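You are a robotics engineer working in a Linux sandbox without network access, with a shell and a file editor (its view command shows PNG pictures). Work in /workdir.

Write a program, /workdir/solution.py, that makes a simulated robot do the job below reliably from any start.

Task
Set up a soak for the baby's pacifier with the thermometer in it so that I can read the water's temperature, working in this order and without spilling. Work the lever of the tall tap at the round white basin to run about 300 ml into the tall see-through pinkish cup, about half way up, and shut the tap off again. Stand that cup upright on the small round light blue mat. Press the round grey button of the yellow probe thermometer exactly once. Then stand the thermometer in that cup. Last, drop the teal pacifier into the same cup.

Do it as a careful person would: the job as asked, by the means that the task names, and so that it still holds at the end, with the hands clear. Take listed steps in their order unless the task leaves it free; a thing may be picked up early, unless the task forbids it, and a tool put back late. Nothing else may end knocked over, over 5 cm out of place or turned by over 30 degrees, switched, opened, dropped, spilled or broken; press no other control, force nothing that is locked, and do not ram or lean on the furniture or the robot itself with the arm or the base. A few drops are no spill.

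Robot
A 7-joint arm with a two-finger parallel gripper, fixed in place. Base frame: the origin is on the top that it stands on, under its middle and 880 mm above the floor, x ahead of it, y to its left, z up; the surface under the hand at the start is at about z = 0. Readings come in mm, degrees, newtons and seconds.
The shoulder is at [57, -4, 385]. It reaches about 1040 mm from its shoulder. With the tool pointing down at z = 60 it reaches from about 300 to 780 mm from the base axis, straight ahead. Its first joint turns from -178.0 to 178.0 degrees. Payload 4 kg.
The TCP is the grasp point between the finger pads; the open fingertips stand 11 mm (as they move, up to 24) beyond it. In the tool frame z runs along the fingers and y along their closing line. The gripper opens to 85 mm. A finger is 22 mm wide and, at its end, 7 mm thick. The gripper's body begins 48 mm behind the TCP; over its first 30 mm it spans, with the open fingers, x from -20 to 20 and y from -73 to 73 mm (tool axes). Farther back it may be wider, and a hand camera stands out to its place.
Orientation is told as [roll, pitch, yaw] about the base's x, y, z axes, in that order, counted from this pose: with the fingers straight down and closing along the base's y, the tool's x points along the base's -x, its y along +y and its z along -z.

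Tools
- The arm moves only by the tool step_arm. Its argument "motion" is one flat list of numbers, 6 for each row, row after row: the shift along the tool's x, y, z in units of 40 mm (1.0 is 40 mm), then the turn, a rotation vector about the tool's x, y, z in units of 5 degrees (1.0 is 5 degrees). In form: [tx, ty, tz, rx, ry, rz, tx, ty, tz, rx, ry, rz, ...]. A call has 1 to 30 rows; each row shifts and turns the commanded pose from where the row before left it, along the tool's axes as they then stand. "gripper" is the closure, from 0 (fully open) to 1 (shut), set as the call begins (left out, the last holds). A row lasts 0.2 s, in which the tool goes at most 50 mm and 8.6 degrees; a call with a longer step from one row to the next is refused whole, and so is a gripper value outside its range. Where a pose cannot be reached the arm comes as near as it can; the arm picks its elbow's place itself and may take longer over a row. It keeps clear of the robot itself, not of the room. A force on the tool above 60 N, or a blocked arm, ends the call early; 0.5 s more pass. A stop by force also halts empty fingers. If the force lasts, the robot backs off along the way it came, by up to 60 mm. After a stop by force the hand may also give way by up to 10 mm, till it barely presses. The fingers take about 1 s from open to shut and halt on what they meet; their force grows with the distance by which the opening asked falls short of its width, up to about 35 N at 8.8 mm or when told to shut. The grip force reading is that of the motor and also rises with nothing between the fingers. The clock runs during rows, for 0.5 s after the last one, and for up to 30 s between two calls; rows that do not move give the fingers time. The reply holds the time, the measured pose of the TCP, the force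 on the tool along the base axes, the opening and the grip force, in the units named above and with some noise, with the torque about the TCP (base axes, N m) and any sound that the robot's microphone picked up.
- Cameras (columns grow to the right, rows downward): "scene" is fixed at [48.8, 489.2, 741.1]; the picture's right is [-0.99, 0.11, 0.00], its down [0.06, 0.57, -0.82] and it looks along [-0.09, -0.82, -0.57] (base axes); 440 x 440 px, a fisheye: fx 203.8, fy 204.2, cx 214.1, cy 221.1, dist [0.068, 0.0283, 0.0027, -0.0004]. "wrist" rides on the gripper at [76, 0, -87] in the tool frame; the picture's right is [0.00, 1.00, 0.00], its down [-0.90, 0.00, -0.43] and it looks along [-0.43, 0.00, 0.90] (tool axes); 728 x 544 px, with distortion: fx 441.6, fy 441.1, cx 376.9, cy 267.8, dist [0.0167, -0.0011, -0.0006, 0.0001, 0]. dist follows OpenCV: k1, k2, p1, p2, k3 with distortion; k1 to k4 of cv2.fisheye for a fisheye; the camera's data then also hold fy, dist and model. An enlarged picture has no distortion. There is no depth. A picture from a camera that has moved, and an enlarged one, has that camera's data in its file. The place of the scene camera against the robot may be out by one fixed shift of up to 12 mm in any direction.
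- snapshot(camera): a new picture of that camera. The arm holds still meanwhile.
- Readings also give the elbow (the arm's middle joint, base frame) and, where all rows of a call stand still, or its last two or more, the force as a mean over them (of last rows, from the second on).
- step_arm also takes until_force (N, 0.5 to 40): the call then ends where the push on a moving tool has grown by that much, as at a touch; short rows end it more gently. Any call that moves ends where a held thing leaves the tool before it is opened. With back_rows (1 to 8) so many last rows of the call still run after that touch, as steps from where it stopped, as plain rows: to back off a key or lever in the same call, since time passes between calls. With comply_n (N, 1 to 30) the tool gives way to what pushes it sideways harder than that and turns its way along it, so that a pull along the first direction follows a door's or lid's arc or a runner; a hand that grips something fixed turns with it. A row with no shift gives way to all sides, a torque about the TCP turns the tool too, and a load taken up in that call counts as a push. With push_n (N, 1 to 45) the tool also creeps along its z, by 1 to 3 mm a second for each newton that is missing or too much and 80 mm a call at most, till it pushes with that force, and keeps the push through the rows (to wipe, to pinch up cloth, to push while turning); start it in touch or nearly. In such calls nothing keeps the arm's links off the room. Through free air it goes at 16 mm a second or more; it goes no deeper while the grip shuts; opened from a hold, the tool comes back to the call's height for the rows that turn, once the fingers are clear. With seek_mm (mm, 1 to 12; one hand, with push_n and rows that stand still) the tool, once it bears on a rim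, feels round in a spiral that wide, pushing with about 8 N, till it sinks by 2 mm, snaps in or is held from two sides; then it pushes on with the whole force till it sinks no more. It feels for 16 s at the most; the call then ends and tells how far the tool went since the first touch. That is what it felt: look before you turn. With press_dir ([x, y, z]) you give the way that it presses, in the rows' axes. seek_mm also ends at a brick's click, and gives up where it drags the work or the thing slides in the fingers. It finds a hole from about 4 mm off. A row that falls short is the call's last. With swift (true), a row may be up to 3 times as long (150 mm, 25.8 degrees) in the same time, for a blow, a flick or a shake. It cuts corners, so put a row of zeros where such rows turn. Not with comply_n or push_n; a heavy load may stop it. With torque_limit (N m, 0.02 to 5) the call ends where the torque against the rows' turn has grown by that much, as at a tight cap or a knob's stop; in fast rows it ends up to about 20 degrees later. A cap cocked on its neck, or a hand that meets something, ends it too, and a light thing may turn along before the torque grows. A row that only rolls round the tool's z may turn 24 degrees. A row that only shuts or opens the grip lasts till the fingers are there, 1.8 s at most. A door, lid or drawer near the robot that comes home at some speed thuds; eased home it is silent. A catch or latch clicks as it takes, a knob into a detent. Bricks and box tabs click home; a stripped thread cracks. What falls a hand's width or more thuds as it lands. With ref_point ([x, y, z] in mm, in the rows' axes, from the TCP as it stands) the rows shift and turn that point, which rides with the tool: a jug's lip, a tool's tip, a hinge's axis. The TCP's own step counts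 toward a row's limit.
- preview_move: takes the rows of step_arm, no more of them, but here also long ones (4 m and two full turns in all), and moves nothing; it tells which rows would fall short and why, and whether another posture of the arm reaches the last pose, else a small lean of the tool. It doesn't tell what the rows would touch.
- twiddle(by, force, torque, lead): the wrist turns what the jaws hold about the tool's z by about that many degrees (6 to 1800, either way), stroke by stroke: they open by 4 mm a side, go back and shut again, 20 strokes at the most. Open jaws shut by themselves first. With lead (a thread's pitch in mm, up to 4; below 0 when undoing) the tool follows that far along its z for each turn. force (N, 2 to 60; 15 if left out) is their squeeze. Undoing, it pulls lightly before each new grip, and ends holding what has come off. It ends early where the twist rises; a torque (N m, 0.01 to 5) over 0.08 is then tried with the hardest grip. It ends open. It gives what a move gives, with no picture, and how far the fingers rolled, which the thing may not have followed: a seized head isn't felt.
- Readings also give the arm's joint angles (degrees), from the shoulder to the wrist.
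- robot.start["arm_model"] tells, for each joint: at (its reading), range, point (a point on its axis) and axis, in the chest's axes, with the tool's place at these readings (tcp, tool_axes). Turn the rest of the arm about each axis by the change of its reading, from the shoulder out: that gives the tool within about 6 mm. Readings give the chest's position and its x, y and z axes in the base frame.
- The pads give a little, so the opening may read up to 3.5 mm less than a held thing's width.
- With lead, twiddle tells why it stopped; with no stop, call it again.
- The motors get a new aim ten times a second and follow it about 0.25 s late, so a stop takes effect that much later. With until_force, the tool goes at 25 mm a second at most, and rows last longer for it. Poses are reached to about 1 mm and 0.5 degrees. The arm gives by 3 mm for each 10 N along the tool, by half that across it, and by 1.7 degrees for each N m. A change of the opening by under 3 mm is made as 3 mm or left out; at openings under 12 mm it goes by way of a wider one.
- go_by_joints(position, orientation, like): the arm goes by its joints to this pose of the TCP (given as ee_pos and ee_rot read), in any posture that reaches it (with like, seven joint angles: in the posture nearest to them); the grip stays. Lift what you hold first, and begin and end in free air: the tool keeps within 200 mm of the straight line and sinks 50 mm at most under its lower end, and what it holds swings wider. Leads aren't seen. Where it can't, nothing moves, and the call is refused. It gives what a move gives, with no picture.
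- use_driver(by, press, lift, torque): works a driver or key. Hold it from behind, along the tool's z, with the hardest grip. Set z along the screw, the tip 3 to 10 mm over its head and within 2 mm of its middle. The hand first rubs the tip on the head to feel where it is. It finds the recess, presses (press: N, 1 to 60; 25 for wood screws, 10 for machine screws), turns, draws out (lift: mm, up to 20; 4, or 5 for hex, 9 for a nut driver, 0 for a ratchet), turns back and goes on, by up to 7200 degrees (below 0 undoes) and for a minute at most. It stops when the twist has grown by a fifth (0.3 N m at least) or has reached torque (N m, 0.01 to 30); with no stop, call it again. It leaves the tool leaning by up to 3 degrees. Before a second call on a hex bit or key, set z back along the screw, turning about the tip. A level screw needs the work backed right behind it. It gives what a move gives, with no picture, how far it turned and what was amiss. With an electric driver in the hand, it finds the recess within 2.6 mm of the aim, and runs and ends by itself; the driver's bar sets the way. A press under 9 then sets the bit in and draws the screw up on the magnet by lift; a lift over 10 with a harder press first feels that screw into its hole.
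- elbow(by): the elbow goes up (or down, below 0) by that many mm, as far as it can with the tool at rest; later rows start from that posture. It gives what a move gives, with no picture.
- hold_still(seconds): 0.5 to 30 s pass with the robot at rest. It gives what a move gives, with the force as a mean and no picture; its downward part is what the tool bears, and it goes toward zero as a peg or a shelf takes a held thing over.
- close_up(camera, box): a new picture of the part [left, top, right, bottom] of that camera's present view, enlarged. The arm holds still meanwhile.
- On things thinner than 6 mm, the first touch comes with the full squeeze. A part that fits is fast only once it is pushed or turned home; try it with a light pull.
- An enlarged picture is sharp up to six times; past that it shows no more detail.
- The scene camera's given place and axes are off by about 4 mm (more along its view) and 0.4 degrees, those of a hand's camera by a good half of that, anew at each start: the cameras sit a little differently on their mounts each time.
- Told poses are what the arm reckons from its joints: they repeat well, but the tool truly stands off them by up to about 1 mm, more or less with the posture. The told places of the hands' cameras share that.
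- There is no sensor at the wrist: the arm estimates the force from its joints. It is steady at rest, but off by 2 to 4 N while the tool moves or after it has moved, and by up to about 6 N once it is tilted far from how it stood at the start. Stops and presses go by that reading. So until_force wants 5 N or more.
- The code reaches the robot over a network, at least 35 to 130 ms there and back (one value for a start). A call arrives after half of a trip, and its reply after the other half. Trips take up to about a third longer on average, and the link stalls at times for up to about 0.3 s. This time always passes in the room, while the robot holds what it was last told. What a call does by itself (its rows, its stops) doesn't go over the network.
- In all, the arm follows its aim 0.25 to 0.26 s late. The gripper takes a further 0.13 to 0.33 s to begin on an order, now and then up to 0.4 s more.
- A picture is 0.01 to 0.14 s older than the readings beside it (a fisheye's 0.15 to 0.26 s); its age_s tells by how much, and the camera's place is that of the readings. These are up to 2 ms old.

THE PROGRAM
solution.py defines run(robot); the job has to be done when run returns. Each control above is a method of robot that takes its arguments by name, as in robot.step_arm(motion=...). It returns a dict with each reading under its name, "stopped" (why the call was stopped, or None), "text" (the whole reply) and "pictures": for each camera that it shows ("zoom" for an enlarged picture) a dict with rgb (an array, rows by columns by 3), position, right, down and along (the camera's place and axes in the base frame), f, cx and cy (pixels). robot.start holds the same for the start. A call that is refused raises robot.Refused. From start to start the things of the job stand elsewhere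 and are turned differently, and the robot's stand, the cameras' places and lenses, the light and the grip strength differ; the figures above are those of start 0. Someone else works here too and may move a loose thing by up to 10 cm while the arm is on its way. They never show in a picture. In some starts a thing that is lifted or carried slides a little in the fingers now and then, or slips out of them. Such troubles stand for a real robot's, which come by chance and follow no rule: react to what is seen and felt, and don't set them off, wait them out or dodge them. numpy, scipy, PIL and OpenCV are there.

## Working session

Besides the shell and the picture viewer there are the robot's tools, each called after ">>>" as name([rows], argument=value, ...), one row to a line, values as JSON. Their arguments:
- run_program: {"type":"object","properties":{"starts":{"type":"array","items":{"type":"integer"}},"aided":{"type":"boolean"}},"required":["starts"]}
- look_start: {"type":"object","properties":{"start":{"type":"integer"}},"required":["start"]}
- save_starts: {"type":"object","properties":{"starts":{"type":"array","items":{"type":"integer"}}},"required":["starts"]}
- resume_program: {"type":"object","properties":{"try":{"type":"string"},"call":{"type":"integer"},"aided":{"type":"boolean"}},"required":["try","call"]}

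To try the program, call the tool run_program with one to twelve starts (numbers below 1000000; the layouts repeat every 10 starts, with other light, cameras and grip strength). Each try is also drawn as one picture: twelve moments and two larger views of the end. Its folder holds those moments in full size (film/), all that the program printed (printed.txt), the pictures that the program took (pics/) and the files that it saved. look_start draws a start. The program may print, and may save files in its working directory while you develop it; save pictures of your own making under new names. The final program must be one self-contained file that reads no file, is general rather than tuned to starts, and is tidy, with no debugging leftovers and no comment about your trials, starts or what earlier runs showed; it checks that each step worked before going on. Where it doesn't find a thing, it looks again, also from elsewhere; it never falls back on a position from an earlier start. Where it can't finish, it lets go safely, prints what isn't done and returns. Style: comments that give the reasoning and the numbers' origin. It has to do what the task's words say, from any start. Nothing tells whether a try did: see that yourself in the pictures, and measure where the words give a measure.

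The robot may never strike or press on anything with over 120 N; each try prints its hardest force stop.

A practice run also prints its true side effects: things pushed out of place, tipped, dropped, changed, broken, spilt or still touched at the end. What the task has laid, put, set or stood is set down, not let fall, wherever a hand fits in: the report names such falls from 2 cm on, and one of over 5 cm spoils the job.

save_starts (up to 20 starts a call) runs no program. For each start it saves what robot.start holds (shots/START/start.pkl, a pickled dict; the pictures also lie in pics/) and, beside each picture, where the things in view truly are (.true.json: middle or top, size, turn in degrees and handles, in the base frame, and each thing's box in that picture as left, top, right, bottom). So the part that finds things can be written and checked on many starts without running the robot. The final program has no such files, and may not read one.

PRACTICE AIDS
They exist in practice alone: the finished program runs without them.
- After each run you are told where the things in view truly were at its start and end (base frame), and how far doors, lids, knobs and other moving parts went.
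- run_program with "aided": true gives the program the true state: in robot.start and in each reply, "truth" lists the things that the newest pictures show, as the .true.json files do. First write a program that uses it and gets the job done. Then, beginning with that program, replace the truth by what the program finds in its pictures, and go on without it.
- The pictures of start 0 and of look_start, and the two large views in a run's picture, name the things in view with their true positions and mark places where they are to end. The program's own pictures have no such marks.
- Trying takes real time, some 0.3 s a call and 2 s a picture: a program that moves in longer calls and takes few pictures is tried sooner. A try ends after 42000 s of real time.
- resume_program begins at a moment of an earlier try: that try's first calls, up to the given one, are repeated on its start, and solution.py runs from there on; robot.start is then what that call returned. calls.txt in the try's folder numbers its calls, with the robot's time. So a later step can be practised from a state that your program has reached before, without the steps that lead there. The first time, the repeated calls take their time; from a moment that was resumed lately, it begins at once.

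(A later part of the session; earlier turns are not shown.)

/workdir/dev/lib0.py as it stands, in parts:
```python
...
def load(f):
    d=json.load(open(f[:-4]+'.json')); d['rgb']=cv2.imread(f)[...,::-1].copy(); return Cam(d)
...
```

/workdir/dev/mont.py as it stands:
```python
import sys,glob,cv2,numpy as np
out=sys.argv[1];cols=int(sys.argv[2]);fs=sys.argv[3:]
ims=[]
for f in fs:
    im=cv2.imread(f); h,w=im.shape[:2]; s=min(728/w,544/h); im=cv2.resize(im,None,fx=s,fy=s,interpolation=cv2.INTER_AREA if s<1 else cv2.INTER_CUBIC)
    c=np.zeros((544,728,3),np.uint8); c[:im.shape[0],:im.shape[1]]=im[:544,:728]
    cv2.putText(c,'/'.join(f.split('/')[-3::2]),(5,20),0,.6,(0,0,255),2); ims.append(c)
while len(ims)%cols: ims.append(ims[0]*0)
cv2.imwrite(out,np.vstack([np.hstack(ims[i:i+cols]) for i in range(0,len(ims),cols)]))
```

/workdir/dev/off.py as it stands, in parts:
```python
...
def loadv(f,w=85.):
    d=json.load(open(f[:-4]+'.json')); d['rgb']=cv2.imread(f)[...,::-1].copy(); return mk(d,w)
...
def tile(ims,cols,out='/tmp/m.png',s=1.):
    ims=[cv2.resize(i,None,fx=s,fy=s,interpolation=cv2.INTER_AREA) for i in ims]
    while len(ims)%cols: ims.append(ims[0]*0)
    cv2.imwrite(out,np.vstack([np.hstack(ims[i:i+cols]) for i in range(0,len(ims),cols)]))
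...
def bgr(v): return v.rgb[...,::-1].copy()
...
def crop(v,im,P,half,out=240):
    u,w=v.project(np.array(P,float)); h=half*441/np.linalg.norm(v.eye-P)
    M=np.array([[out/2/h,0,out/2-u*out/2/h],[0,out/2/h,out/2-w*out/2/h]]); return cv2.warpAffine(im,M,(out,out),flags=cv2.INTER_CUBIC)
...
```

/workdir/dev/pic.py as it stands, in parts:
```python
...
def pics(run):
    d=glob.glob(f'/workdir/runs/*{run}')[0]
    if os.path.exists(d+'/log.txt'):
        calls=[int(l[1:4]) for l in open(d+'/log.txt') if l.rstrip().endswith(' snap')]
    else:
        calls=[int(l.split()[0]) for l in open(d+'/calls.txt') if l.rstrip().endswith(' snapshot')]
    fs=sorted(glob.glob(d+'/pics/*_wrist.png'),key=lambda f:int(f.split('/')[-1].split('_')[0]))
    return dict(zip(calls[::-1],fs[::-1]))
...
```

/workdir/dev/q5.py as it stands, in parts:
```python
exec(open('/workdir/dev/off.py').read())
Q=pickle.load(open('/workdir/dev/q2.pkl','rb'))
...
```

>>> run_program(starts=[190,191,192,193,194,195,196,197,198,199])

```text
start 190: the program ran to its end; ended at 314 s after 186 calls; force stops 0; side effects: none; picture: runs/048_start190/film.png
truly, at the start (base frame, mm): measuring cup middle [739.0, 50.0, 68.0], turned -91.0 degrees; drip mat middle [627.0, -34.0, 2.0], turned -73.0 degrees; probe thermometer start button middle [333.0, -18.0, 16.0], slid to -0.0 (shut 0.0, open 2.0); probe thermometer middle [274.0, -62.0, 7.0], turned -143.0 degrees; pacifier middle [681.0, -234.0, 17.0], turned 180.0 degrees; toothpaste tube middle [358.0, -549.0, 558.0], turned 174.0 degrees; lens solution bottle middle [237.0, -514.0, 546.0], turned -162.0 degrees; worn toothbrush head middle [210.0, -313.0, 186.0], turned 180.0 degrees; ultrasonic cleaner lid middle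 [400.0, -414.0, 106.0], turned to -0.0 degrees (shut 0.0, open 105.0); battery cover middle [615.0, -418.0, 162.0], turned to -0.0 degrees (shut 0.0, open 120.0); ultrasonic cleaner plug middle [360.0, -626.0, 210.0], turned 180.0 degrees; battery charger plug middle [500.0, -626.0, 210.0], turned 180.0 degrees; ultrasonic cleaner start button middle [340.0, -332.0, 53.0], slid to -0.0 (shut 0.0, open 3.0); ultrasonic cleaner middle [400.0, -400.0, 50.0], turned 180.0 degrees; automatic soap dispenser middle [615.0, -369.0, 85.0], turned 180.0 degrees; toothbrush charger plug middle [240.0, -626.0, 210.0], turned 180.0 degrees
truly, at the end (base frame, mm): measuring cup middle [623.0, -34.0, 72.0], turned -80.0 degrees; drip mat middle [627.0, -34.0, 2.0], turned -73.0 degrees; probe thermometer start button middle [653.0, -22.0, 163.0], slid to -0.0 (shut 0.0, open 2.0); probe thermometer middle [643.0, -26.0, 90.0], turned -157.0 degrees; pacifier middle [610.0, -36.0, 60.0], turned -150.0 degrees; gold bangle middle [520.0, -225.0, 9.0], turned 180.0 degrees; jewelry dish middle [480.0, -225.0, 7.0], turned 180.0 degrees; silver brooch middle [440.0, -250.0, 11.0], turned 180.0 degrees; battery middle [540.0, -310.0, 25.0], turned 180.0 degrees; rechargeable battery middle [580.0, -330.0, 25.0], turned 180.0 degrees; dental retainer middle [343.0, -228.0, 5.0], turned -160.0 degrees; automatic soap dispenser middle [615.0, -369.0, 85.0], turned 180.0 degrees; ultrasonic cleaner lid middle [400.0, -414.0, 106.0], turned to -0.0 degrees (shut 0.0, open 105.0); worn toothbrush head middle [210.0, -313.0, 186.0], turned 180.0 degrees; retainer tablet middle [300.0, -285.0, 5.0], turned -90.0 degrees; ultrasonic cleaner middle [400.0, -400.0, 50.0], turned 180.0 degrees
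truly, parts that move: probe thermometer start button slides from 0 (shut) to 2 (open) mm: -0 at the start, -0 to -0 on the way, -0 at the end; ultrasonic cleaner lid turns from 0 (shut) to 105 (open) degrees: -0 at the start, -0 to -0 on the way, -0 at the end; battery cover turns from 0 (shut) to 120 (open) degrees: -0 at the start, -0 to -0 on the way, -0 at the end; ultrasonic cleaner start button slides from 0 (shut) to 3 (open) mm: -0 at the start, -0 to -0 on the way, -0 at the end; toothpaste tube lid turns from 0 (shut) to 150 (open) degrees: -0 at the start, -0 to -0 on the way, -0 at the end; counter tap turns from 0 (shut) to 45 (open) degrees: 0 at the start, 0 to 13 on the way, 0 at the end; electric toothbrush start button slides from 0 (shut) to 2 (open) mm: -0 at the start, -0 to -0 on the way, -0 at the end; nail care drawer slides from 0 (shut) to 380 (open) mm: 0 at the start, 0 to 0 on the way, 0 at the end
The cup holds about 296 ml.
All done.

start 191: the program ran to its end; ended at 368 s after 200 calls; force stops 0; side effects: none; picture: runs/048_start191/film.png
truly, at the start (base frame, mm): measuring cup middle [641.0, 59.0, 68.0], turned 63.0 degrees; drip mat middle [533.0, -152.0, 2.0], turned -123.0 degrees; probe thermometer start button middle [425.0, 87.0, 16.0], slid to -0.0 (shut 0.0, open 2.0); probe thermometer middle [441.0, 15.0, 7.0], turned -77.0 degrees; pacifier middle [555.0, -60.0, 17.0], turned 70.0 degrees
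truly, at the end (base frame, mm): measuring cup middle [532.0, -153.0, 72.0], turned 18.0 degrees; drip mat middle [533.0, -152.0, 2.0], turned -123.0 degrees; probe thermometer start button middle [548.0, -182.0, 162.0], slid to -0.0 (shut 0.0, open 2.0); probe thermometer middle [542.0, -170.0, 90.0], turned 118.0 degrees; battery cover middle [515.0, -417.0, 162.0], turned to -0.0 degrees (shut 0.0, open 120.0); gold bangle middle [420.0, -225.0, 9.0], turned -180.0 degrees; battery middle [440.0, -310.0, 25.0], turned -180.0 degrees; jewelry dish middle [380.0, -225.0, 7.0], turned -180.0 degrees; automatic soap dispenser middle [515.0, -369.0, 85.0], turned -180.0 degrees; rechargeable battery middle [480.0, -330.0, 25.0], turned -180.0 degrees; silver brooch middle [340.0, -250.0, 11.0], turned 180.0 degrees; ultrasonic cleaner lid middle [300.0, -414.0, 106.0], turned to -0.0 degrees (shut 0.0, open 105.0); dental retainer middle [243.0, -228.0, 5.0], turned -160.0 degrees; ultrasonic cleaner middle [300.0, -400.0, 50.0], turned -180.0 degrees; retainer tablet middle [200.0, -285.0, 5.0], turned -90.0 degrees; battery charger middle [445.0, -515.0, 21.0], turned 180.0 degrees
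truly, parts that move: probe thermometer start button slides from 0 (shut) to 2 (open) mm: -0 at the start, -0 to -0 on the way, -0 at the end; battery cover turns from 0 (shut) to 120 (open) degrees: -0 at the start, -0 to -0 on the way, -0 at the end; counter tap turns from 0 (shut) to 45 (open) degrees: 0 at the start, 0 to 13.2 on the way, 0 at the end; ultrasonic cleaner lid turns from 0 (shut) to 105 (open) degrees: -0 at the start, -0 to -0 on the way, -0 at the end; ultrasonic cleaner start button slides from 0 (shut) to 3 (open) mm: -0 at the start, -0 to -0 on the way, -0 at the end; electric toothbrush start button slides from 0 (shut) to 2 (open) mm: -0 at the start, -0 to -0 on the way, -0 at the end; nail care drawer slides from 0 (shut) to 380 (open) mm: 0 at the start, 0 to 0 on the way, 0 at the end; tweezers leg turns from 0 (shut) to 6 (open) degrees: -0 at the start, -0 to -0 on the way, -0 at the end
The cup holds about 295 ml.
All done.

start 192: the program ran to its end; ended at 388 s after 202 calls; force stops 0; side effects: none; picture: runs/048_start192/film.png
truly, at the start (base frame, mm): measuring cup middle [548.0, -448.0, 68.0], turned -134.0 degrees; drip mat middle [325.0, -572.0, 2.0], turned 3.0 degrees; probe thermometer start button middle [222.0, -217.0, 16.0], slid to -0.0 (shut 0.0, open 2.0); probe thermometer middle [273.0, -269.0, 7.0], turned -46.0 degrees; pacifier middle [401.0, -471.0, 17.0], turned -112.0 degrees; face wash tube middle [-281.0, -445.0, 558.0], turned 123.0 degrees; worn toothbrush head middle [-72.0, -369.0, 186.0], turned 135.0 degrees; face wash tube middle [-336.0, -494.0, 558.0], turned 148.0 degrees; toothpaste tube middle [-40.0, -687.0, 558.0], turned 144.0 degrees; rinse cup middle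 [-384.0, -388.0, 515.0], turned 131.0 degrees; electric toothbrush start button middle [-63.0, -360.0, 100.0], slid to -0.0 (shut 0.0, open 2.0); toothpaste tube middle [-94.0, -739.0, 558.0], turned 124.0 degrees; electric toothbrush middle [-74.0, -371.0, 83.0], turned 135.0 degrees; ultrasonic cleaner lid middle [-10.0, -576.0, 106.0], turned to -0.0 degrees (shut 0.0, open 105.0); pill organizer middle [-327.0, -427.0, 790.0], turned 134.0 degrees; ultrasonic cleaner start button middle [6.0, -475.0, 53.0], slid to -0.0 (shut 0.0, open 3.0)
truly, at the end (base frame, mm): measuring cup middle [325.0, -569.0, 72.0], turned -141.0 degrees; drip mat middle [325.0, -572.0, 2.0], turned 3.0 degrees; probe thermometer start button middle [346.0, -595.0, 153.0], slid to -0.0 (shut 0.0, open 2.0); probe thermometer middle [329.0, -576.0, 84.0], turned 131.0 degrees; pacifier middle [309.0, -547.0, 64.0], turned -176.0 degrees; battery cover middle [140.0, -730.0, 162.0], turned to -0.0 degrees (shut 0.0, open 120.0); gold bangle middle [209.0, -527.0, 9.0], turned 135.0 degrees; battery middle [163.0, -601.0, 25.0], turned 135.0 degrees; automatic soap dispenser middle [174.0, -696.0, 85.0], turned 135.0 degrees; rechargeable battery middle [177.0, -643.0, 25.0], turned 135.0 degrees; jewelry dish middle [180.0, -499.0, 7.0], turned 135.0 degrees; silver brooch middle [134.0, -488.0, 11.0], turned 135.0 degrees; ultrasonic cleaner lid middle [-10.0, -576.0, 106.0], turned to -0.0 degrees (shut 0.0, open 105.0); dental retainer middle [81.0, -403.0, 5.0], turned 155.0 degrees; ultrasonic cleaner middle [0.0, -566.0, 50.0], turned 135.0 degrees; retainer tablet middle [11.0, -414.0, 5.0], turned -135.0 degrees
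truly, parts that move: probe thermometer start button slides from 0 (shut) to 2 (open) mm: -0 at the start, -0 to -0 on the way, -0 at the end; electric toothbrush start button slides from 0 (shut) to 2 (open) mm: -0 at the start, -0 to -0 on the way, -0 at the end; ultrasonic cleaner lid turns from 0 (shut) to 105 (open) degrees: -0 at the start, -0 to -0 on the way, -0 at the end; ultrasonic cleaner start button slides from 0 (shut) to 3 (open) mm: -0 at the start, -0 to -0 on the way, -0 at the end; toothpaste tube lid turns from 0 (shut) to 150 (open) degrees: -0 at the start, -0 to -0 on the way, -0 at the end; toothpaste tube lid turns from 0 (shut) to 150 (open) degrees: -0 at the start, -0 to -0 on the way, -0 at the end; makeup mirror glass turns from 0 (shut) to 180 (open) degrees: 0 at the start, 0 to 0 on the way, 0 at the end; battery cover turns from 0 (shut) to 120 (open) degrees: -0 at the start, -0 to -0 on the way, -0 at the end
The cup holds about 314 ml.
All done.

start 193: the program ran to its end; ended at 338 s after 188 calls; force stops 0; side effects: none; picture: runs/048_start193/film.png
truly, at the start (base frame, mm): measuring cup middle [445.0, 513.0, 68.0], turned 59.0 degrees; drip mat middle [524.0, 367.0, 2.0], turned 84.0 degrees; probe thermometer start button middle [330.0, 250.0, 16.0], slid to -0.0 (shut 0.0, open 2.0); probe thermometer middle [262.0, 224.0, 7.0], turned -159.0 degrees
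truly, at the end (base frame, mm): measuring cup middle [522.0, 366.0, 72.0], turned 31.0 degrees; drip mat middle [524.0, 367.0, 2.0], turned 84.0 degrees; probe thermometer start button middle [554.0, 377.0, 160.0], slid to -0.0 (shut 0.0, open 2.0); probe thermometer middle [539.0, 371.0, 88.0], turned -159.0 degrees; gold bangle middle [491.0, 173.0, 9.0], turned -135.0 degrees; battery middle [566.0, 127.0, 25.0], turned -135.0 degrees; jewelry dish middle [463.0, 145.0, 7.0], turned -135.0 degrees; automatic soap dispenser middle [660.0, 139.0, 85.0], turned -135.0 degrees; rechargeable battery middle [608.0, 141.0, 25.0], turned -135.0 degrees; silver brooch middle [453.0, 99.0, 11.0], turned -135.0 degrees; ultrasonic cleaner lid middle [540.0, -45.0, 106.0], turned to -0.0 degrees (shut 0.0, open 105.0); dental retainer middle [368.0, 46.0, 5.0], turned -115.0 degrees; ultrasonic cleaner start button middle [440.0, -30.0, 53.0], slid to -0.0 (shut 0.0, open 3.0); ultrasonic cleaner middle [531.0, -36.0, 50.0], turned -135.0 degrees; worn toothbrush head middle [334.0, -108.0, 186.0], turned -135.0 degrees; retainer tablet middle [378.0, -25.0, 5.0], turned -45.0 degrees
truly, parts that move: probe thermometer start button slides from 0 (shut) to 2 (open) mm: -0 at the start, -0 to -0 on the way, -0 at the end; toothpaste tube lid turns from 0 (shut) to 150 (open) degrees: -0 at the start, -0 to -0 on the way, -0 at the end; lens solution bottle lid turns from 0 (shut) to 150 (open) degrees: -0 at the start, -0 to -0 on the way, -0 at the end; battery cover turns from 0 (shut) to 120 (open) degrees: -0 at the start, -0 to -0 on the way, -0 at the end; counter tap turns from 0 (shut) to 45 (open) degrees: 0 at the start, 0 to 12.9 on the way, 0 at the end; ultrasonic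 cleaner lid turns from 0 (shut) to 105 (open) degrees: -0 at the start, -0 to -0 on the way, -0 at the end; ultrasonic cleaner start button slides from 0 (shut) to 3 (open) mm: -0 at the start, -0 to -0 on the way, -0 at the end; electric toothbrush start button slides from 0 (shut) to 2 (open) mm: -0 at the start, -0 to -0 on the way, -0 at the end
The cup holds about 301 ml.
All done.

start 194: the program ran to its end; ended at 340 s after 198 calls; force stops 0; side effects: none; picture: runs/048_start194/film.png
truly, at the start (base frame, mm): measuring cup middle [814.0, 48.0, 68.0], turned -161.0 degrees; drip mat middle [516.0, 42.0, 2.0], turned 167.0 degrees; probe thermometer start button middle [373.0, 13.0, 16.0], slid to -0.0 (shut 0.0, open 2.0); probe thermometer middle [377.0, -60.0, 7.0], turned -87.0 degrees; pacifier middle [754.0, -435.0, 17.0], turned -55.0 degrees
truly, at the end (base frame, mm): measuring cup middle [516.0, 41.0, 72.0], turned -179.0 degrees; drip mat middle [516.0, 42.0, 2.0], turned 167.0 degrees; probe thermometer start button middle [535.0, 68.0, 153.0], slid to -0.0 (shut 0.0, open 2.0); probe thermometer middle [519.0, 49.0, 84.0], turned -129.0 degrees; pacifier middle [506.0, 41.0, 57.0], turned 151.0 degrees; jewelry dish middle [480.0, -225.0, 7.0], turned 180.0 degrees; gold bangle middle [520.0, -225.0, 9.0], turned 180.0 degrees; silver brooch middle [440.0, -250.0, 11.0], turned 180.0 degrees; dental retainer middle [343.0, -228.0, 5.0], turned -160.0 degrees; worn toothbrush head middle [210.0, -313.0, 186.0], turned 180.0 degrees; battery middle [540.0, -310.0, 25.0], turned 180.0 degrees; retainer tablet middle [300.0, -285.0, 5.0], turned -90.0 degrees; rechargeable battery middle [580.0, -330.0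, 25.0], turned 180.0 degrees; ultrasonic cleaner lid middle [400.0, -414.0, 106.0], turned to -0.0 degrees (shut 0.0, open 105.0); electric toothbrush middle [210.0, -315.0, 83.0], turned 180.0 degrees; automatic soap dispenser middle [615.0, -369.0, 85.0], turned 180.0 degrees
truly, parts that move: probe thermometer start button slides from 0 (shut) to 2 (open) mm: -0 at the start, -0 to -0 on the way, -0 at the end; battery cover turns from 0 (shut) to 120 (open) degrees: -0 at the start, -0 to -0 on the way, -0 at the end; counter tap turns from 0 (shut) to 45 (open) degrees: 0 at the start, 0 to 13.1 on the way, 0 at the end; ultrasonic cleaner lid turns from 0 (shut) to 105 (open) degrees: -0 at the start, -0 to -0 on the way, -0 at the end; ultrasonic cleaner start button slides from 0 (shut) to 3 (open) mm: -0 at the start, -0 to -0 on the way, -0 at the end; electric toothbrush start button slides from 0 (shut) to 2 (open) mm: -0 at the start, -0 to -0 on the way, -0 at the end; nail care drawer slides from 0 (shut) to 380 (open) mm: 0 at the start, 0 to 0 on the way, 0 at the end; tweezers leg turns from 0 (shut) to 6 (open) degrees: -0 at the start, -0 to -0 on the way, -0 at the end
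The cup holds about 293 ml.
All done.

start 195: the program ran to its end; ended at 319 s after 178 calls; force stops 0; side effects: none; picture: runs/048_start195/film.png
truly, at the start (base frame, mm): measuring cup middle [354.0, 432.0, 68.0], turned 168.0 degrees; drip mat middle [600.0, 307.0, 2.0], turned 151.0 degrees; probe thermometer start button middle [284.0, 195.0, 16.0], slid to -0.0 (shut 0.0, open 2.0); probe thermometer middle [224.0, 154.0, 7.0], turned -146.0 degrees; pacifier middle [449.0, 289.0, 17.0], turned -72.0 degrees
truly, at the end (base frame, mm): measuring cup middle [597.0, 304.0, 72.0], turned 157.0 degrees; drip mat middle [599.0, 307.0, 2.0], turned 151.0 degrees; probe thermometer start button middle [626.0, 321.0, 153.0], slid to -0.0 (shut 0.0, open 2.0); probe thermometer middle [604.0, 309.0, 84.0], turned -151.0 degrees; pacifier middle [598.0, 287.0, 59.0], turned -55.0 degrees; battery cover middle [730.0, 140.0, 162.0], turned to -0.0 degrees (shut 0.0, open 120.0); automatic soap dispenser middle [696.0, 174.0, 85.0], turned -135.0 degrees; battery middle [601.0, 163.0, 25.0], turned -135.0 degrees; rechargeable battery middle [643.0, 177.0, 25.0], turned -135.0 degrees; gold bangle middle [527.0, 209.0, 9.0], turned -135.0 degrees; ultrasonic cleaner lid middle [576.0, -10.0, 106.0], turned to -0.0 degrees (shut 0.0, open 105.0); jewelry dish middle [498.0, 181.0, 7.0], turned -135.0 degrees; silver brooch middle [488.0, 135.0, 11.0], turned -135.0 degrees; ultrasonic cleaner start button middle [475.0, 6.0, 53.0], slid to -0.0 (shut 0.0, open 3.0); ultrasonic cleaner middle [566.0, 0.0, 50.0], turned -135.0 degrees; dental retainer middle [403.0, 82.0, 5.0], turned -115.0 degrees
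truly, parts that move: probe thermometer start button slides from 0 (shut) to 2 (open) mm: -0 at the start, -0 to -0 on the way, -0 at the end; battery cover turns from 0 (shut) to 120 (open) degrees: -0 at the start, -0 to -0 on the way, -0 at the end; counter tap turns from 0 (shut) to 45 (open) degrees: 0 at the start, 0 to 13.4 on the way, 0 at the end; ultrasonic cleaner lid turns from 0 (shut) to 105 (open) degrees: -0 at the start, -0 to -0 on the way, -0 at the end; ultrasonic cleaner start button slides from 0 (shut) to 3 (open) mm: -0 at the start, -0 to -0 on the way, -0 at the end; electric toothbrush start button slides from 0 (shut) to 2 (open) mm: -0 at the start, -0 to -0 on the way, -0 at the end; nail care drawer slides from 0 (shut) to 380 (open) mm: 0 at the start, 0 to 0 on the way, 0 at the end; tweezers leg turns from 0 (shut) to 6 (open) degrees: -0 at the start, -0 to -0 on the way, -0 at the end
The cup holds about 294 ml.
All done.

start 196: the program ran to its end; ended at 418 s after 225 calls; force stops 0; side effects: none; picture: runs/048_start196/film.png
truly, at the start (base frame, mm): measuring cup middle [682.0, 56.0, 68.0], turned 118.0 degrees; drip mat middle [498.0, -72.0, 2.0], turned -133.0 degrees; probe thermometer middle [370.0, 42.0, 7.0], turned -62.0 degrees; pacifier middle [617.0, -94.0, 17.0], turned -12.0 degrees
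truly, at the end (base frame, mm): measuring cup middle [503.0, -72.0, 72.0], turned 88.0 degrees; drip mat middle [498.0, -72.0, 2.0], turned -133.0 degrees; probe thermometer start button middle [524.0, -97.0, 163.0], slid to -0.0 (shut 0.0, open 2.0); probe thermometer middle [517.0, -89.0, 90.0], turned 130.0 degrees; pacifier middle [501.0, -53.0, 62.0], turned -154.0 degrees; gold bangle middle [420.0, -225.0, 9.0], turned 180.0 degrees; jewelry dish middle [380.0, -225.0, 7.0], turned 180.0 degrees; silver brooch middle [340.0, -250.0, 11.0], turned 180.0 degrees; battery middle [440.0, -310.0, 25.0], turned 180.0 degrees; rechargeable battery middle [480.0, -330.0, 25.0], turned 180.0 degrees; automatic soap dispenser middle [515.0, -369.0, 85.0], turned 180.0 degrees; dental retainer middle [243.0, -228.0, 5.0], turned -160.0 degrees; ultrasonic cleaner lid middle [300.0, -414.0, 106.0], turned to -0.0 degrees (shut 0.0, open 105.0); worn toothbrush head middle [110.0, -313.0, 186.0], turned 180.0 degrees; ultrasonic cleaner middle [300.0, -400.0, 50.0], turned 180.0 degrees; electric toothbrush middle [110.0, -315.0, 83.0], turned 180.0 degrees
truly, parts that move: toothpaste tube lid turns from 0 (shut) to 150 (open) degrees: -0 at the start, -0 to -0 on the way, -0 at the end; battery cover turns from 0 (shut) to 120 (open) degrees: -0 at the start, -0 to -0 on the way, -0 at the end; ultrasonic cleaner lid turns from 0 (shut) to 105 (open) degrees: -0 at the start, -0 to -0 on the way, -0 at the end; counter tap turns from 0 (shut) to 45 (open) degrees: 0 at the start, 0 to 13.1 on the way, 0 at the end; ultrasonic cleaner start button slides from 0 (shut) to 3 (open) mm: -0 at the start, -0 to -0 on the way, -0 at the end; probe thermometer start button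 slides from 0 (shut) to 2 (open) mm: -0 at the start, -0 to -0 on the way, -0 at the end; electric toothbrush start button slides from 0 (shut) to 2 (open) mm: -0 at the start, -0 to -0 on the way, -0 at the end; nail care drawer slides from 0 (shut) to 380 (open) mm: 0 at the start, 0 to 0 on the way, 0 at the end
The cup holds about 311 ml.
Trying to drop the pacifier into the cup: the fingers closed to 8 mm, so not on the pacifier.
All done.

start 197: the program ran to its end; ended at 358 s after 205 calls; force stops 0; side effects: none; picture: runs/048_start197/film.png
truly, at the start (base frame, mm): measuring cup middle [468.0, 552.0, 68.0], turned 61.0 degrees; drip mat middle [604.0, 341.0, 2.0], turned -65.0 degrees; probe thermometer start button middle [386.0, 228.0, 16.0], slid to -0.0 (shut 0.0, open 2.0); probe thermometer middle [324.0, 189.0, 7.0], turned -148.0 degrees; pacifier middle [770.0, 241.0, 17.0], turned 19.0 degrees
truly, at the end (base frame, mm): measuring cup middle [595.0, 340.0, 72.0], turned 28.0 degrees; drip mat middle [604.0, 341.0, 2.0], turned -65.0 degrees; probe thermometer start button middle [623.0, 356.0, 164.0], slid to -0.0 (shut 0.0, open 2.0); probe thermometer middle [615.0, 352.0, 91.0], turned -151.0 degrees; pacifier middle [589.0, 330.0, 60.0], turned 42.0 degrees; battery cover middle [730.0, 139.0, 162.0], turned to -0.0 degrees (shut 0.0, open 120.0); automatic soap dispenser middle [696.0, 174.0, 85.0], turned -135.0 degrees; battery middle [601.0, 163.0, 25.0], turned -135.0 degrees; gold bangle middle [527.0, 209.0, 9.0], turned -135.0 degrees; rechargeable battery middle [643.0, 177.0, 25.0], turned -135.0 degrees; jewelry dish middle [498.0, 181.0, 7.0], turned -135.0 degrees; silver brooch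 middle [488.0, 135.0, 11.0], turned -135.0 degrees; ultrasonic cleaner lid middle [576.0, -10.0, 106.0], turned to -0.0 degrees (shut 0.0, open 105.0); ultrasonic cleaner middle [566.0, 0.0, 50.0], turned -135.0 degrees; dental retainer middle [403.0, 82.0, 5.0], turned -115.0 degrees; worn toothbrush head middle [369.0, -72.0, 186.0], turned -135.0 degrees
truly, parts that move: probe thermometer start button slides from 0 (shut) to 2 (open) mm: -0 at the start, -0 to -0 on the way, -0 at the end; battery cover turns from 0 (shut) to 120 (open) degrees: -0 at the start, -0 to -0 on the way, -0 at the end; counter tap turns from 0 (shut) to 45 (open) degrees: 0 at the start, 0 to 12.6 on the way, 0 at the end; ultrasonic cleaner lid turns from 0 (shut) to 105 (open) degrees: -0 at the start, -0 to -0 on the way, -0 at the end; ultrasonic cleaner start button slides from 0 (shut) to 3 (open) mm: -0 at the start, -0 to -0 on the way, -0 at the end; electric toothbrush start button slides from 0 (shut) to 2 (open) mm: -0 at the start, -0 to -0 on the way, -0 at the end; nail care drawer slides from 0 (shut) to 380 (open) mm: 0 at the start, 0 to 0 on the way, 0 at the end; tweezers leg turns from 0 (shut) to 6 (open) degrees: -0 at the start, -0 to -0 on the way, -0 at the end
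The cup holds about 302 ml.
All done.

start 198: the program ran to its end; ended at 353 s after 189 calls; force stops 0; side effects: none; picture: runs/048_start198/film.png
truly, at the start (base frame, mm): measuring cup middle [531.0, 66.0, 68.0], turned -87.0 degrees; drip mat middle [705.0, -4.0, 2.0], turned 99.0 degrees; probe thermometer middle [361.0, -66.0, 7.0], turned -25.0 degrees; pacifier middle [557.0, -193.0, 17.0], turned 139.0 degrees
truly, at the end (base frame, mm): measuring cup middle [697.0, -7.0, 72.0], turned -79.0 degrees; drip mat middle [705.0, -4.0, 2.0], turned 99.0 degrees; probe thermometer start button middle [729.0, -7.0, 154.0], slid to -0.0 (shut 0.0, open 2.0); probe thermometer middle [705.0, -8.0, 85.0], turned -180.0 degrees; pacifier middle [675.0, -7.0, 75.0], turned 164.0 degrees; gold bangle middle [420.0, -225.0, 9.0], turned -180.0 degrees; battery cover middle [515.0, -417.0, 162.0], turned to -0.0 degrees (shut 0.0, open 120.0); rechargeable battery middle [480.0, -330.0, 25.0], turned -180.0 degrees; automatic soap dispenser middle [515.0, -369.0, 85.0], turned -180.0 degrees; battery middle [440.0, -310.0, 25.0], turned -180.0 degrees; jewelry dish middle [380.0, -225.0, 7.0], turned -180.0 degrees; silver brooch middle [340.0, -250.0, 11.0], turned 180.0 degrees
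truly, parts that move: battery cover turns from 0 (shut) to 120 (open) degrees: -0 at the start, -0 to -0 on the way, -0 at the end; counter tap turns from 0 (shut) to 45 (open) degrees: 0 at the start, 0 to 13 on the way, 0 at the end; ultrasonic cleaner lid turns from 0 (shut) to 105 (open) degrees: -0 at the start, -0 to -0 on the way, -0 at the end; ultrasonic cleaner start button slides from 0 (shut) to 3 (open) mm: -0 at the start, -0 to -0 on the way, -0 at the end; probe thermometer start button slides from 0 (shut) to 2 (open) mm: -0 at the start, -0 to -0 on the way, -0 at the end; electric toothbrush start button slides from 0 (shut) to 2 (open) mm: -0 at the start, -0 to -0 on the way, -0 at the end; nail care drawer slides from 0 (shut) to 380 (open) mm: 0 at the start, 0 to 0 on the way, 0 at the end; tweezers leg turns from 0 (shut) to 6 (open) degrees: -0 at the start, -0 to -0 on the way, -0 at the end
The cup holds about 303 ml.
All done.

start 199: the program ran to its end; ended at 339 s after 187 calls; force stops 0; side effects: none; picture: runs/048_start199/film.png
truly, at the start (base frame, mm): measuring cup middle [702.0, 64.0, 68.0], turned 26.0 degrees; drip mat middle [665.0, -208.0, 2.0], turned -107.0 degrees; probe thermometer start button middle [347.0, 57.0, 16.0], slid to -0.0 (shut 0.0, open 2.0); probe thermometer middle [329.0, -14.0, 7.0], turned -104.0 degrees; pacifier middle [703.0, -453.0, 17.0], turned -27.0 degrees; toothpaste tube middle [457.0, -514.0, 558.0], turned -171.0 degrees; toothpaste tube middle [358.0, -549.0, 558.0], turned 174.0 degrees; lens solution bottle middle [237.0, -514.0, 546.0], turned -162.0 degrees; worn toothbrush head middle [210.0, -313.0, 186.0], turned 180.0 degrees; lens solution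 bottle lid middle [237.0, -514.0, 616.0], turned to -0.0 degrees (shut 0.0, open 150.0); battery cover middle [615.0, -418.0, 162.0], turned to -0.0 degrees (shut 0.0, open 120.0)
truly, at the end (base frame, mm): measuring cup middle [662.0, -207.0, 72.0], turned 6.0 degrees; drip mat middle [665.0, -208.0, 2.0], turned -107.0 degrees; probe thermometer start button middle [695.0, -216.0, 163.0], slid to -0.0 (shut 0.0, open 2.0); probe thermometer middle [685.0, -213.0, 91.0], turned 164.0 degrees; pacifier middle [657.0, -216.0, 61.0], turned 9.0 degrees; battery cover middle [615.0, -418.0, 162.0], turned to -0.0 degrees (shut 0.0, open 120.0); automatic soap dispenser middle [615.0, -369.0, 85.0], turned 180.0 degrees; battery middle [540.0, -310.0, 25.0], turned 180.0 degrees; rechargeable battery middle [580.0, -330.0, 25.0], turned 180.0 degrees; gold bangle middle [520.0, -225.0, 9.0], turned 180.0 degrees; jewelry dish middle [480.0, -225.0, 7.0], turned 180.0 degrees; ultrasonic cleaner lid middle [400.0, -414.0, 106.0], turned to -0.0 degrees (shut 0.0, open 105.0); silver brooch middle [440.0, -250.0, 11.0], turned 180.0 degrees; ultrasonic cleaner middle [400.0, -400.0, 50.0], turned 180.0 degrees; dental retainer middle [343.0, -228.0, 5.0], turned -160.0 degrees; worn toothbrush head middle [210.0, -313.0, 186.0], turned 180.0 degrees
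truly, parts that move: probe thermometer start button slides from 0 (shut) to 2 (open) mm: -0 at the start, -0 to -0 on the way, -0 at the end; lens solution bottle lid turns from 0 (shut) to 150 (open) degrees: -0 at the start, -0 to -0 on the way, -0 at the end; battery cover turns from 0 (shut) to 120 (open) degrees: -0 at the start, -0 to -0 on the way, -0 at the end; counter tap turns from 0 (shut) to 45 (open) degrees: 0 at the start, 0 to 13.2 on the way, 0 at the end; ultrasonic cleaner lid turns from 0 (shut) to 105 (open) degrees: -0 at the start, -0 to -0 on the way, -0 at the end; ultrasonic cleaner start button slides from 0 (shut) to 3 (open) mm: -0 at the start, -0 to -0 on the way, -0 at the end; electric toothbrush start button slides from 0 (shut) to 2 (open) mm: -0 at the start, -0 to -0 on the way, -0 at the end; nail care drawer slides from 0 (shut) to 380 (open) mm: 0 at the start, 0 to 0 on the way, 0 at the end
The cup holds about 302 ml.
All done.
```

```bash
cd /workdir; head -5 runs/048_start190/calls.txt; for s in 190 191 192 193 194 195 196 197 198 199; do echo "$s: $(grep -c -i click runs/048_start$s/calls.txt) click; $(grep -i -c 'thud' runs/048_start$s/calls.txt) thud; $(grep -c 'left the tool' runs/048_start$s/calls.txt) left"; done; cat dev/pic.py; ls runs/048_start191/pics | tail -5; python - <<'EOF'
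import cv2
print(cv2.imread('/workdir/runs/048_start191/film.png').shape)
EOF
```

```text
1 2.4 s go_by_joints
2 2.5 s snapshot
3 7.5 s go_by_joints
4 7.6 s snapshot
5 7.7 s snapshot
190: 0 click; 0 thud; 0 left
191: 0 click; 0 thud; 0 left
192: 0 click; 0 thud; 0 left
193: 0 click; 0 thud; 0 left
194: 0 click; 0 thud; 0 left
195: 0 click; 0 thud; 0 left
196: 0 click; 0 thud; 0 left
197: 0 click; 0 thud; 0 left
198: 0 click; 0 thud; 0 left
199: 0 click; 0 thud; 0 left
# maps call numbers to picture files
import glob,re,sys,os
def pics(run):
    d=glob.glob(f'/workdir/runs/*{run}')[0]
    if os.path.exists(d+'/log.txt'):
        calls=[int(l[1:4]) for l in open(d+'/log.txt') if l.rstrip().endswith(' snap')]
    else:
        calls=[int(l.split()[0]) for l in open(d+'/calls.txt') if l.rstrip().endswith(' snapshot')]
    fs=sorted(glob.glob(d+'/pics/*_wrist.png'),key=lambda f:int(f.split('/')[-1].split('_')[0]))
    return dict(zip(calls[::-1],fs[::-1]))
if __name__=='__main__':
    m=pics(sys.argv[1]); print(' '.join(m[int(c)] for c in sys.argv[2:]))
225_wrist.png
233_wrist.json
233_wrist.png
235_wrist.json
235_wrist.png
(1000, 1280, 3)
```

View /workdir/runs/048_start191/film.png

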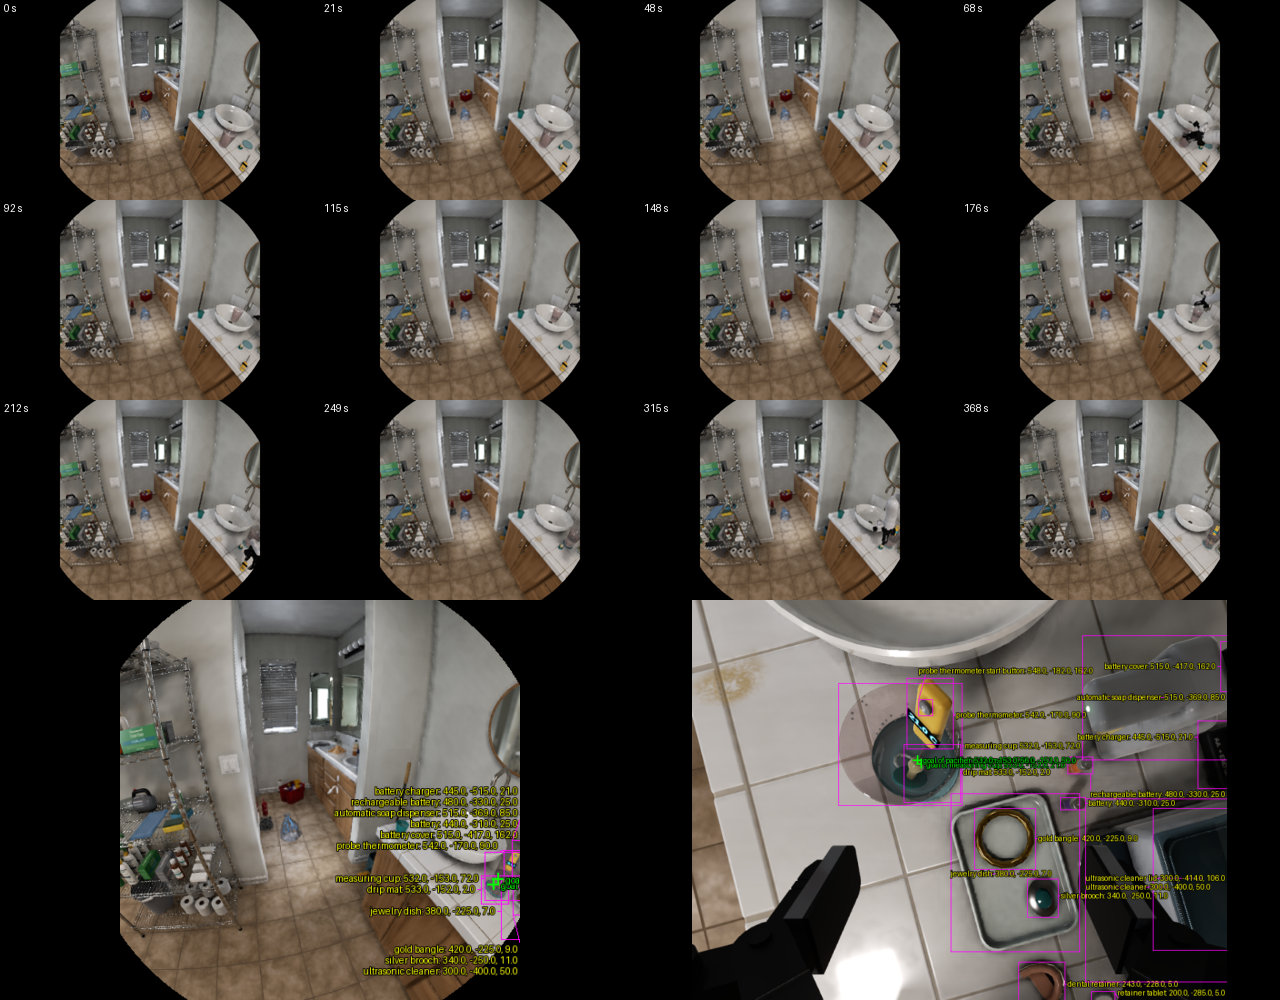

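```bash
cd /workdir && cat > dev/endv.py <<'EOF'
exec(open('/workdir/dev/off.py').read())
cups={190:(623,-34),191:(532,-153),192:(325,-569),193:(522,366),194:(516,41),195:(597,304),196:(503,-72),197:(595,340),198:(697,-7),199:(662,-207)}
ims=[]
for s,c in cups.items():
    P=pics(f'048_start{s}')
    for k in sorted(P)[-2:]:
        v=loadv(P[k]); im=crop(v,bgr(v),[*c,105],72,300); cv2.putText(im,str(s),(4,20),0,0.7,(0,0,255),2); ims.append(im)
tile(ims,5)
EOF
python dev/endv.py
```

```text
(no output)
```

View /tmp/m.png

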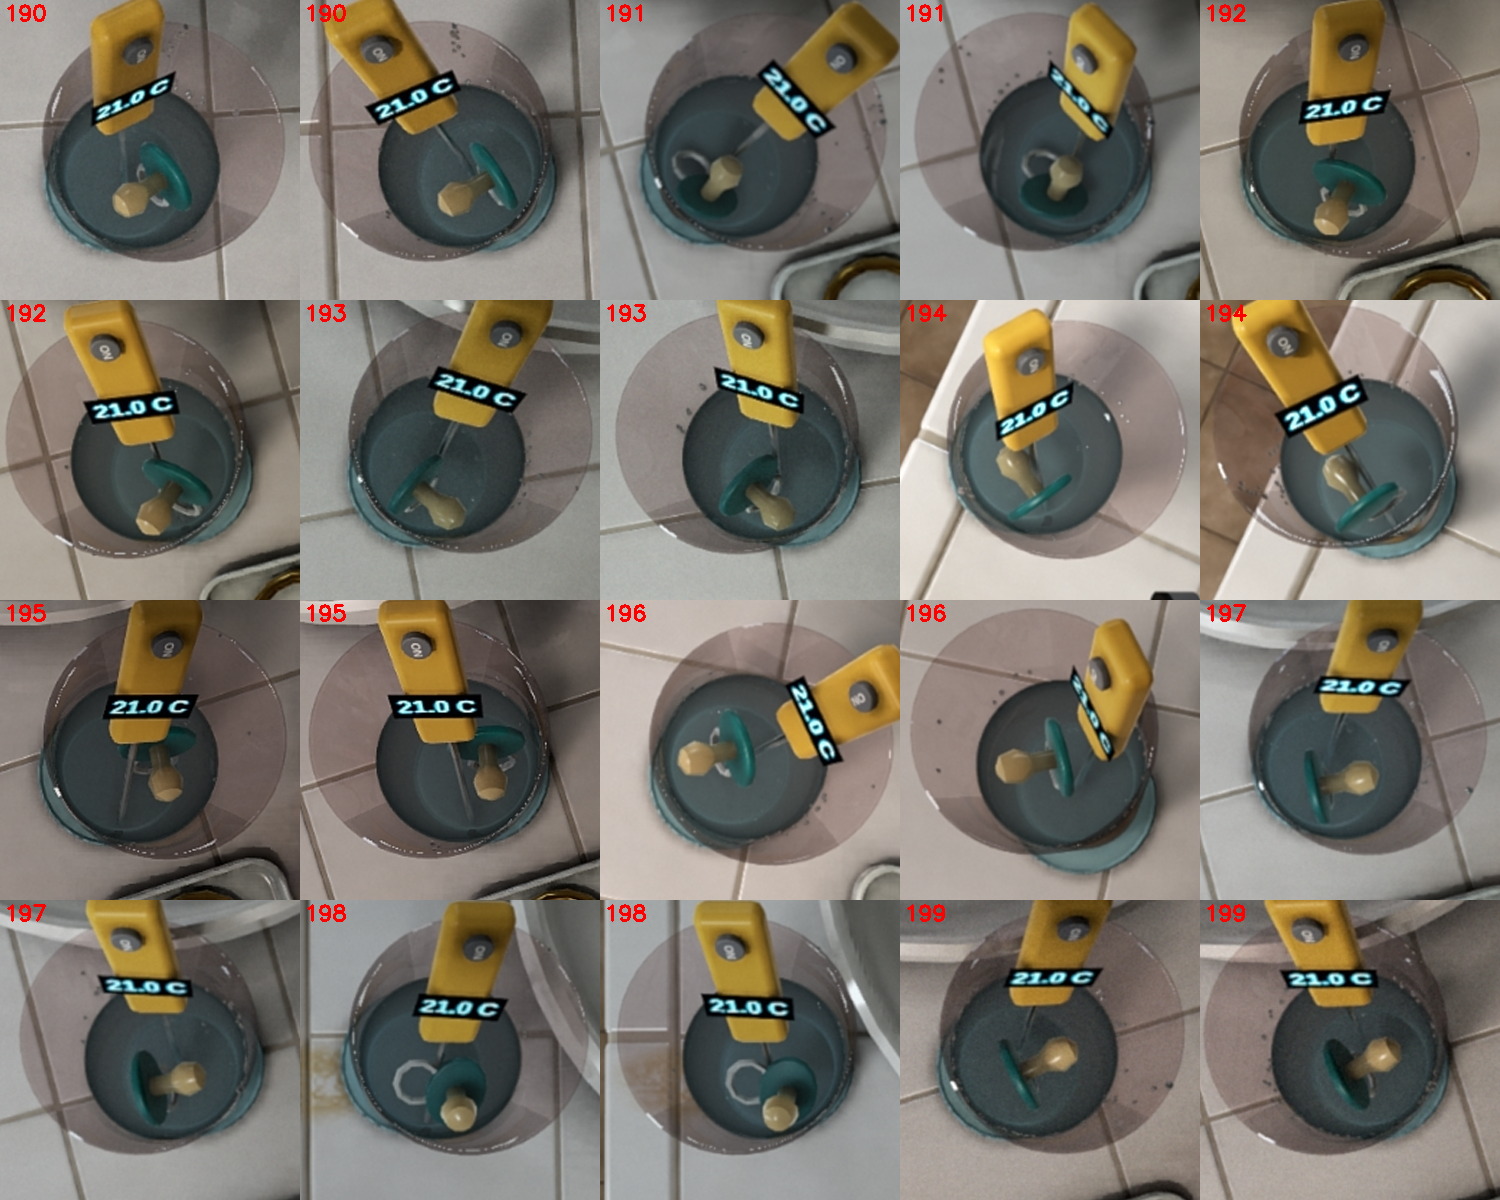

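```bash
cd /workdir && python - <<'EOF'
import sys,json,numpy as np
sys.path.insert(0,'/workdir/dev'); from pic import pics
P=pics('048_start196')
for c in sorted(P):
    if c>172:
        j=json.load(open(P[c][:-4]+'.json')); print(c,np.round(j['position']),end=' | ')
print()
EOF
awk '$1>=178{printf "%s:%s:%s ", $1,$2,substr($4,1,4)}' runs/048_start196/calls.txt; echo; for s in 190 191 192 193 194 195 196 197 198 199; do echo "$s holds: $(grep -c hold_still runs/048_start$s/calls.txt)"; done; cat dev/show.sh
```

```text
175 [568. -96. 310.] | 180 [586.  35. 132.] | 190 [ 381. -164.  393.] | 192 [458. -24. 400.] | 194 [ 440. -143.  400.] | 196 [458. -24. 400.] | 198 [ 440. -143.  400.] | 201 [567. -96. 311.] | 206 [657. -66. 188.] | 214 [500. -73. 427.] | 221 [462. -24. 400.] | 223 [ 445. -143.  399.] | 
178:337.9:go_b 179:340.9:step 180:341.0:snap 181:342.0:step 182:344.5:step 183:345.9:step 184:347.2:step 185:348.4:step 186:349.6:step 187:352.4:go_b 188:355.6:go_b 189:357.4:step 190:357.5:snap 191:362.3:go_b 192:362.4:snap 193:364.0:step 194:364.1:snap 195:366.6:go_b 196:366.6:snap 197:368.3:step 198:368.4:snap 199:371.2:go_b 200:372.9:go_b 201:373.1:snap 202:375.4:step 203:378.1:go_b 204:380.5:go_b 205:383.5:step 206:383.7:snap 207:384.7:step 208:387.2:step 209:388.8:step 210:390.1:step 211:391.1:step 212:392.7:step 213:396.5:go_b 214:396.6:snap 215:402.9:go_b 216:407.5:step 217:409.1:step 218:410.9:step 219:414.5:go_b 220:416.3:step 221:416.4:snap 222:418.3:step 223:418.4:snap 
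190 holds: 2
191 holds: 2
192 holds: 3
193 holds: 2
194 holds: 2
195 holds: 2
196 holds: 2
197 holds: 2
198 holds: 2
199 holds: 2
#!/bin/bash
r=$1; shift
python /workdir/dev/mont.py /tmp/m.png ${COLS:-2} $(python /workdir/dev/pic.py $r "$@")
```

```bash
cd /workdir && COLS=3 dev/show.sh 048_start196 175 180 190 201 206 214
```

```text
(no output)
```

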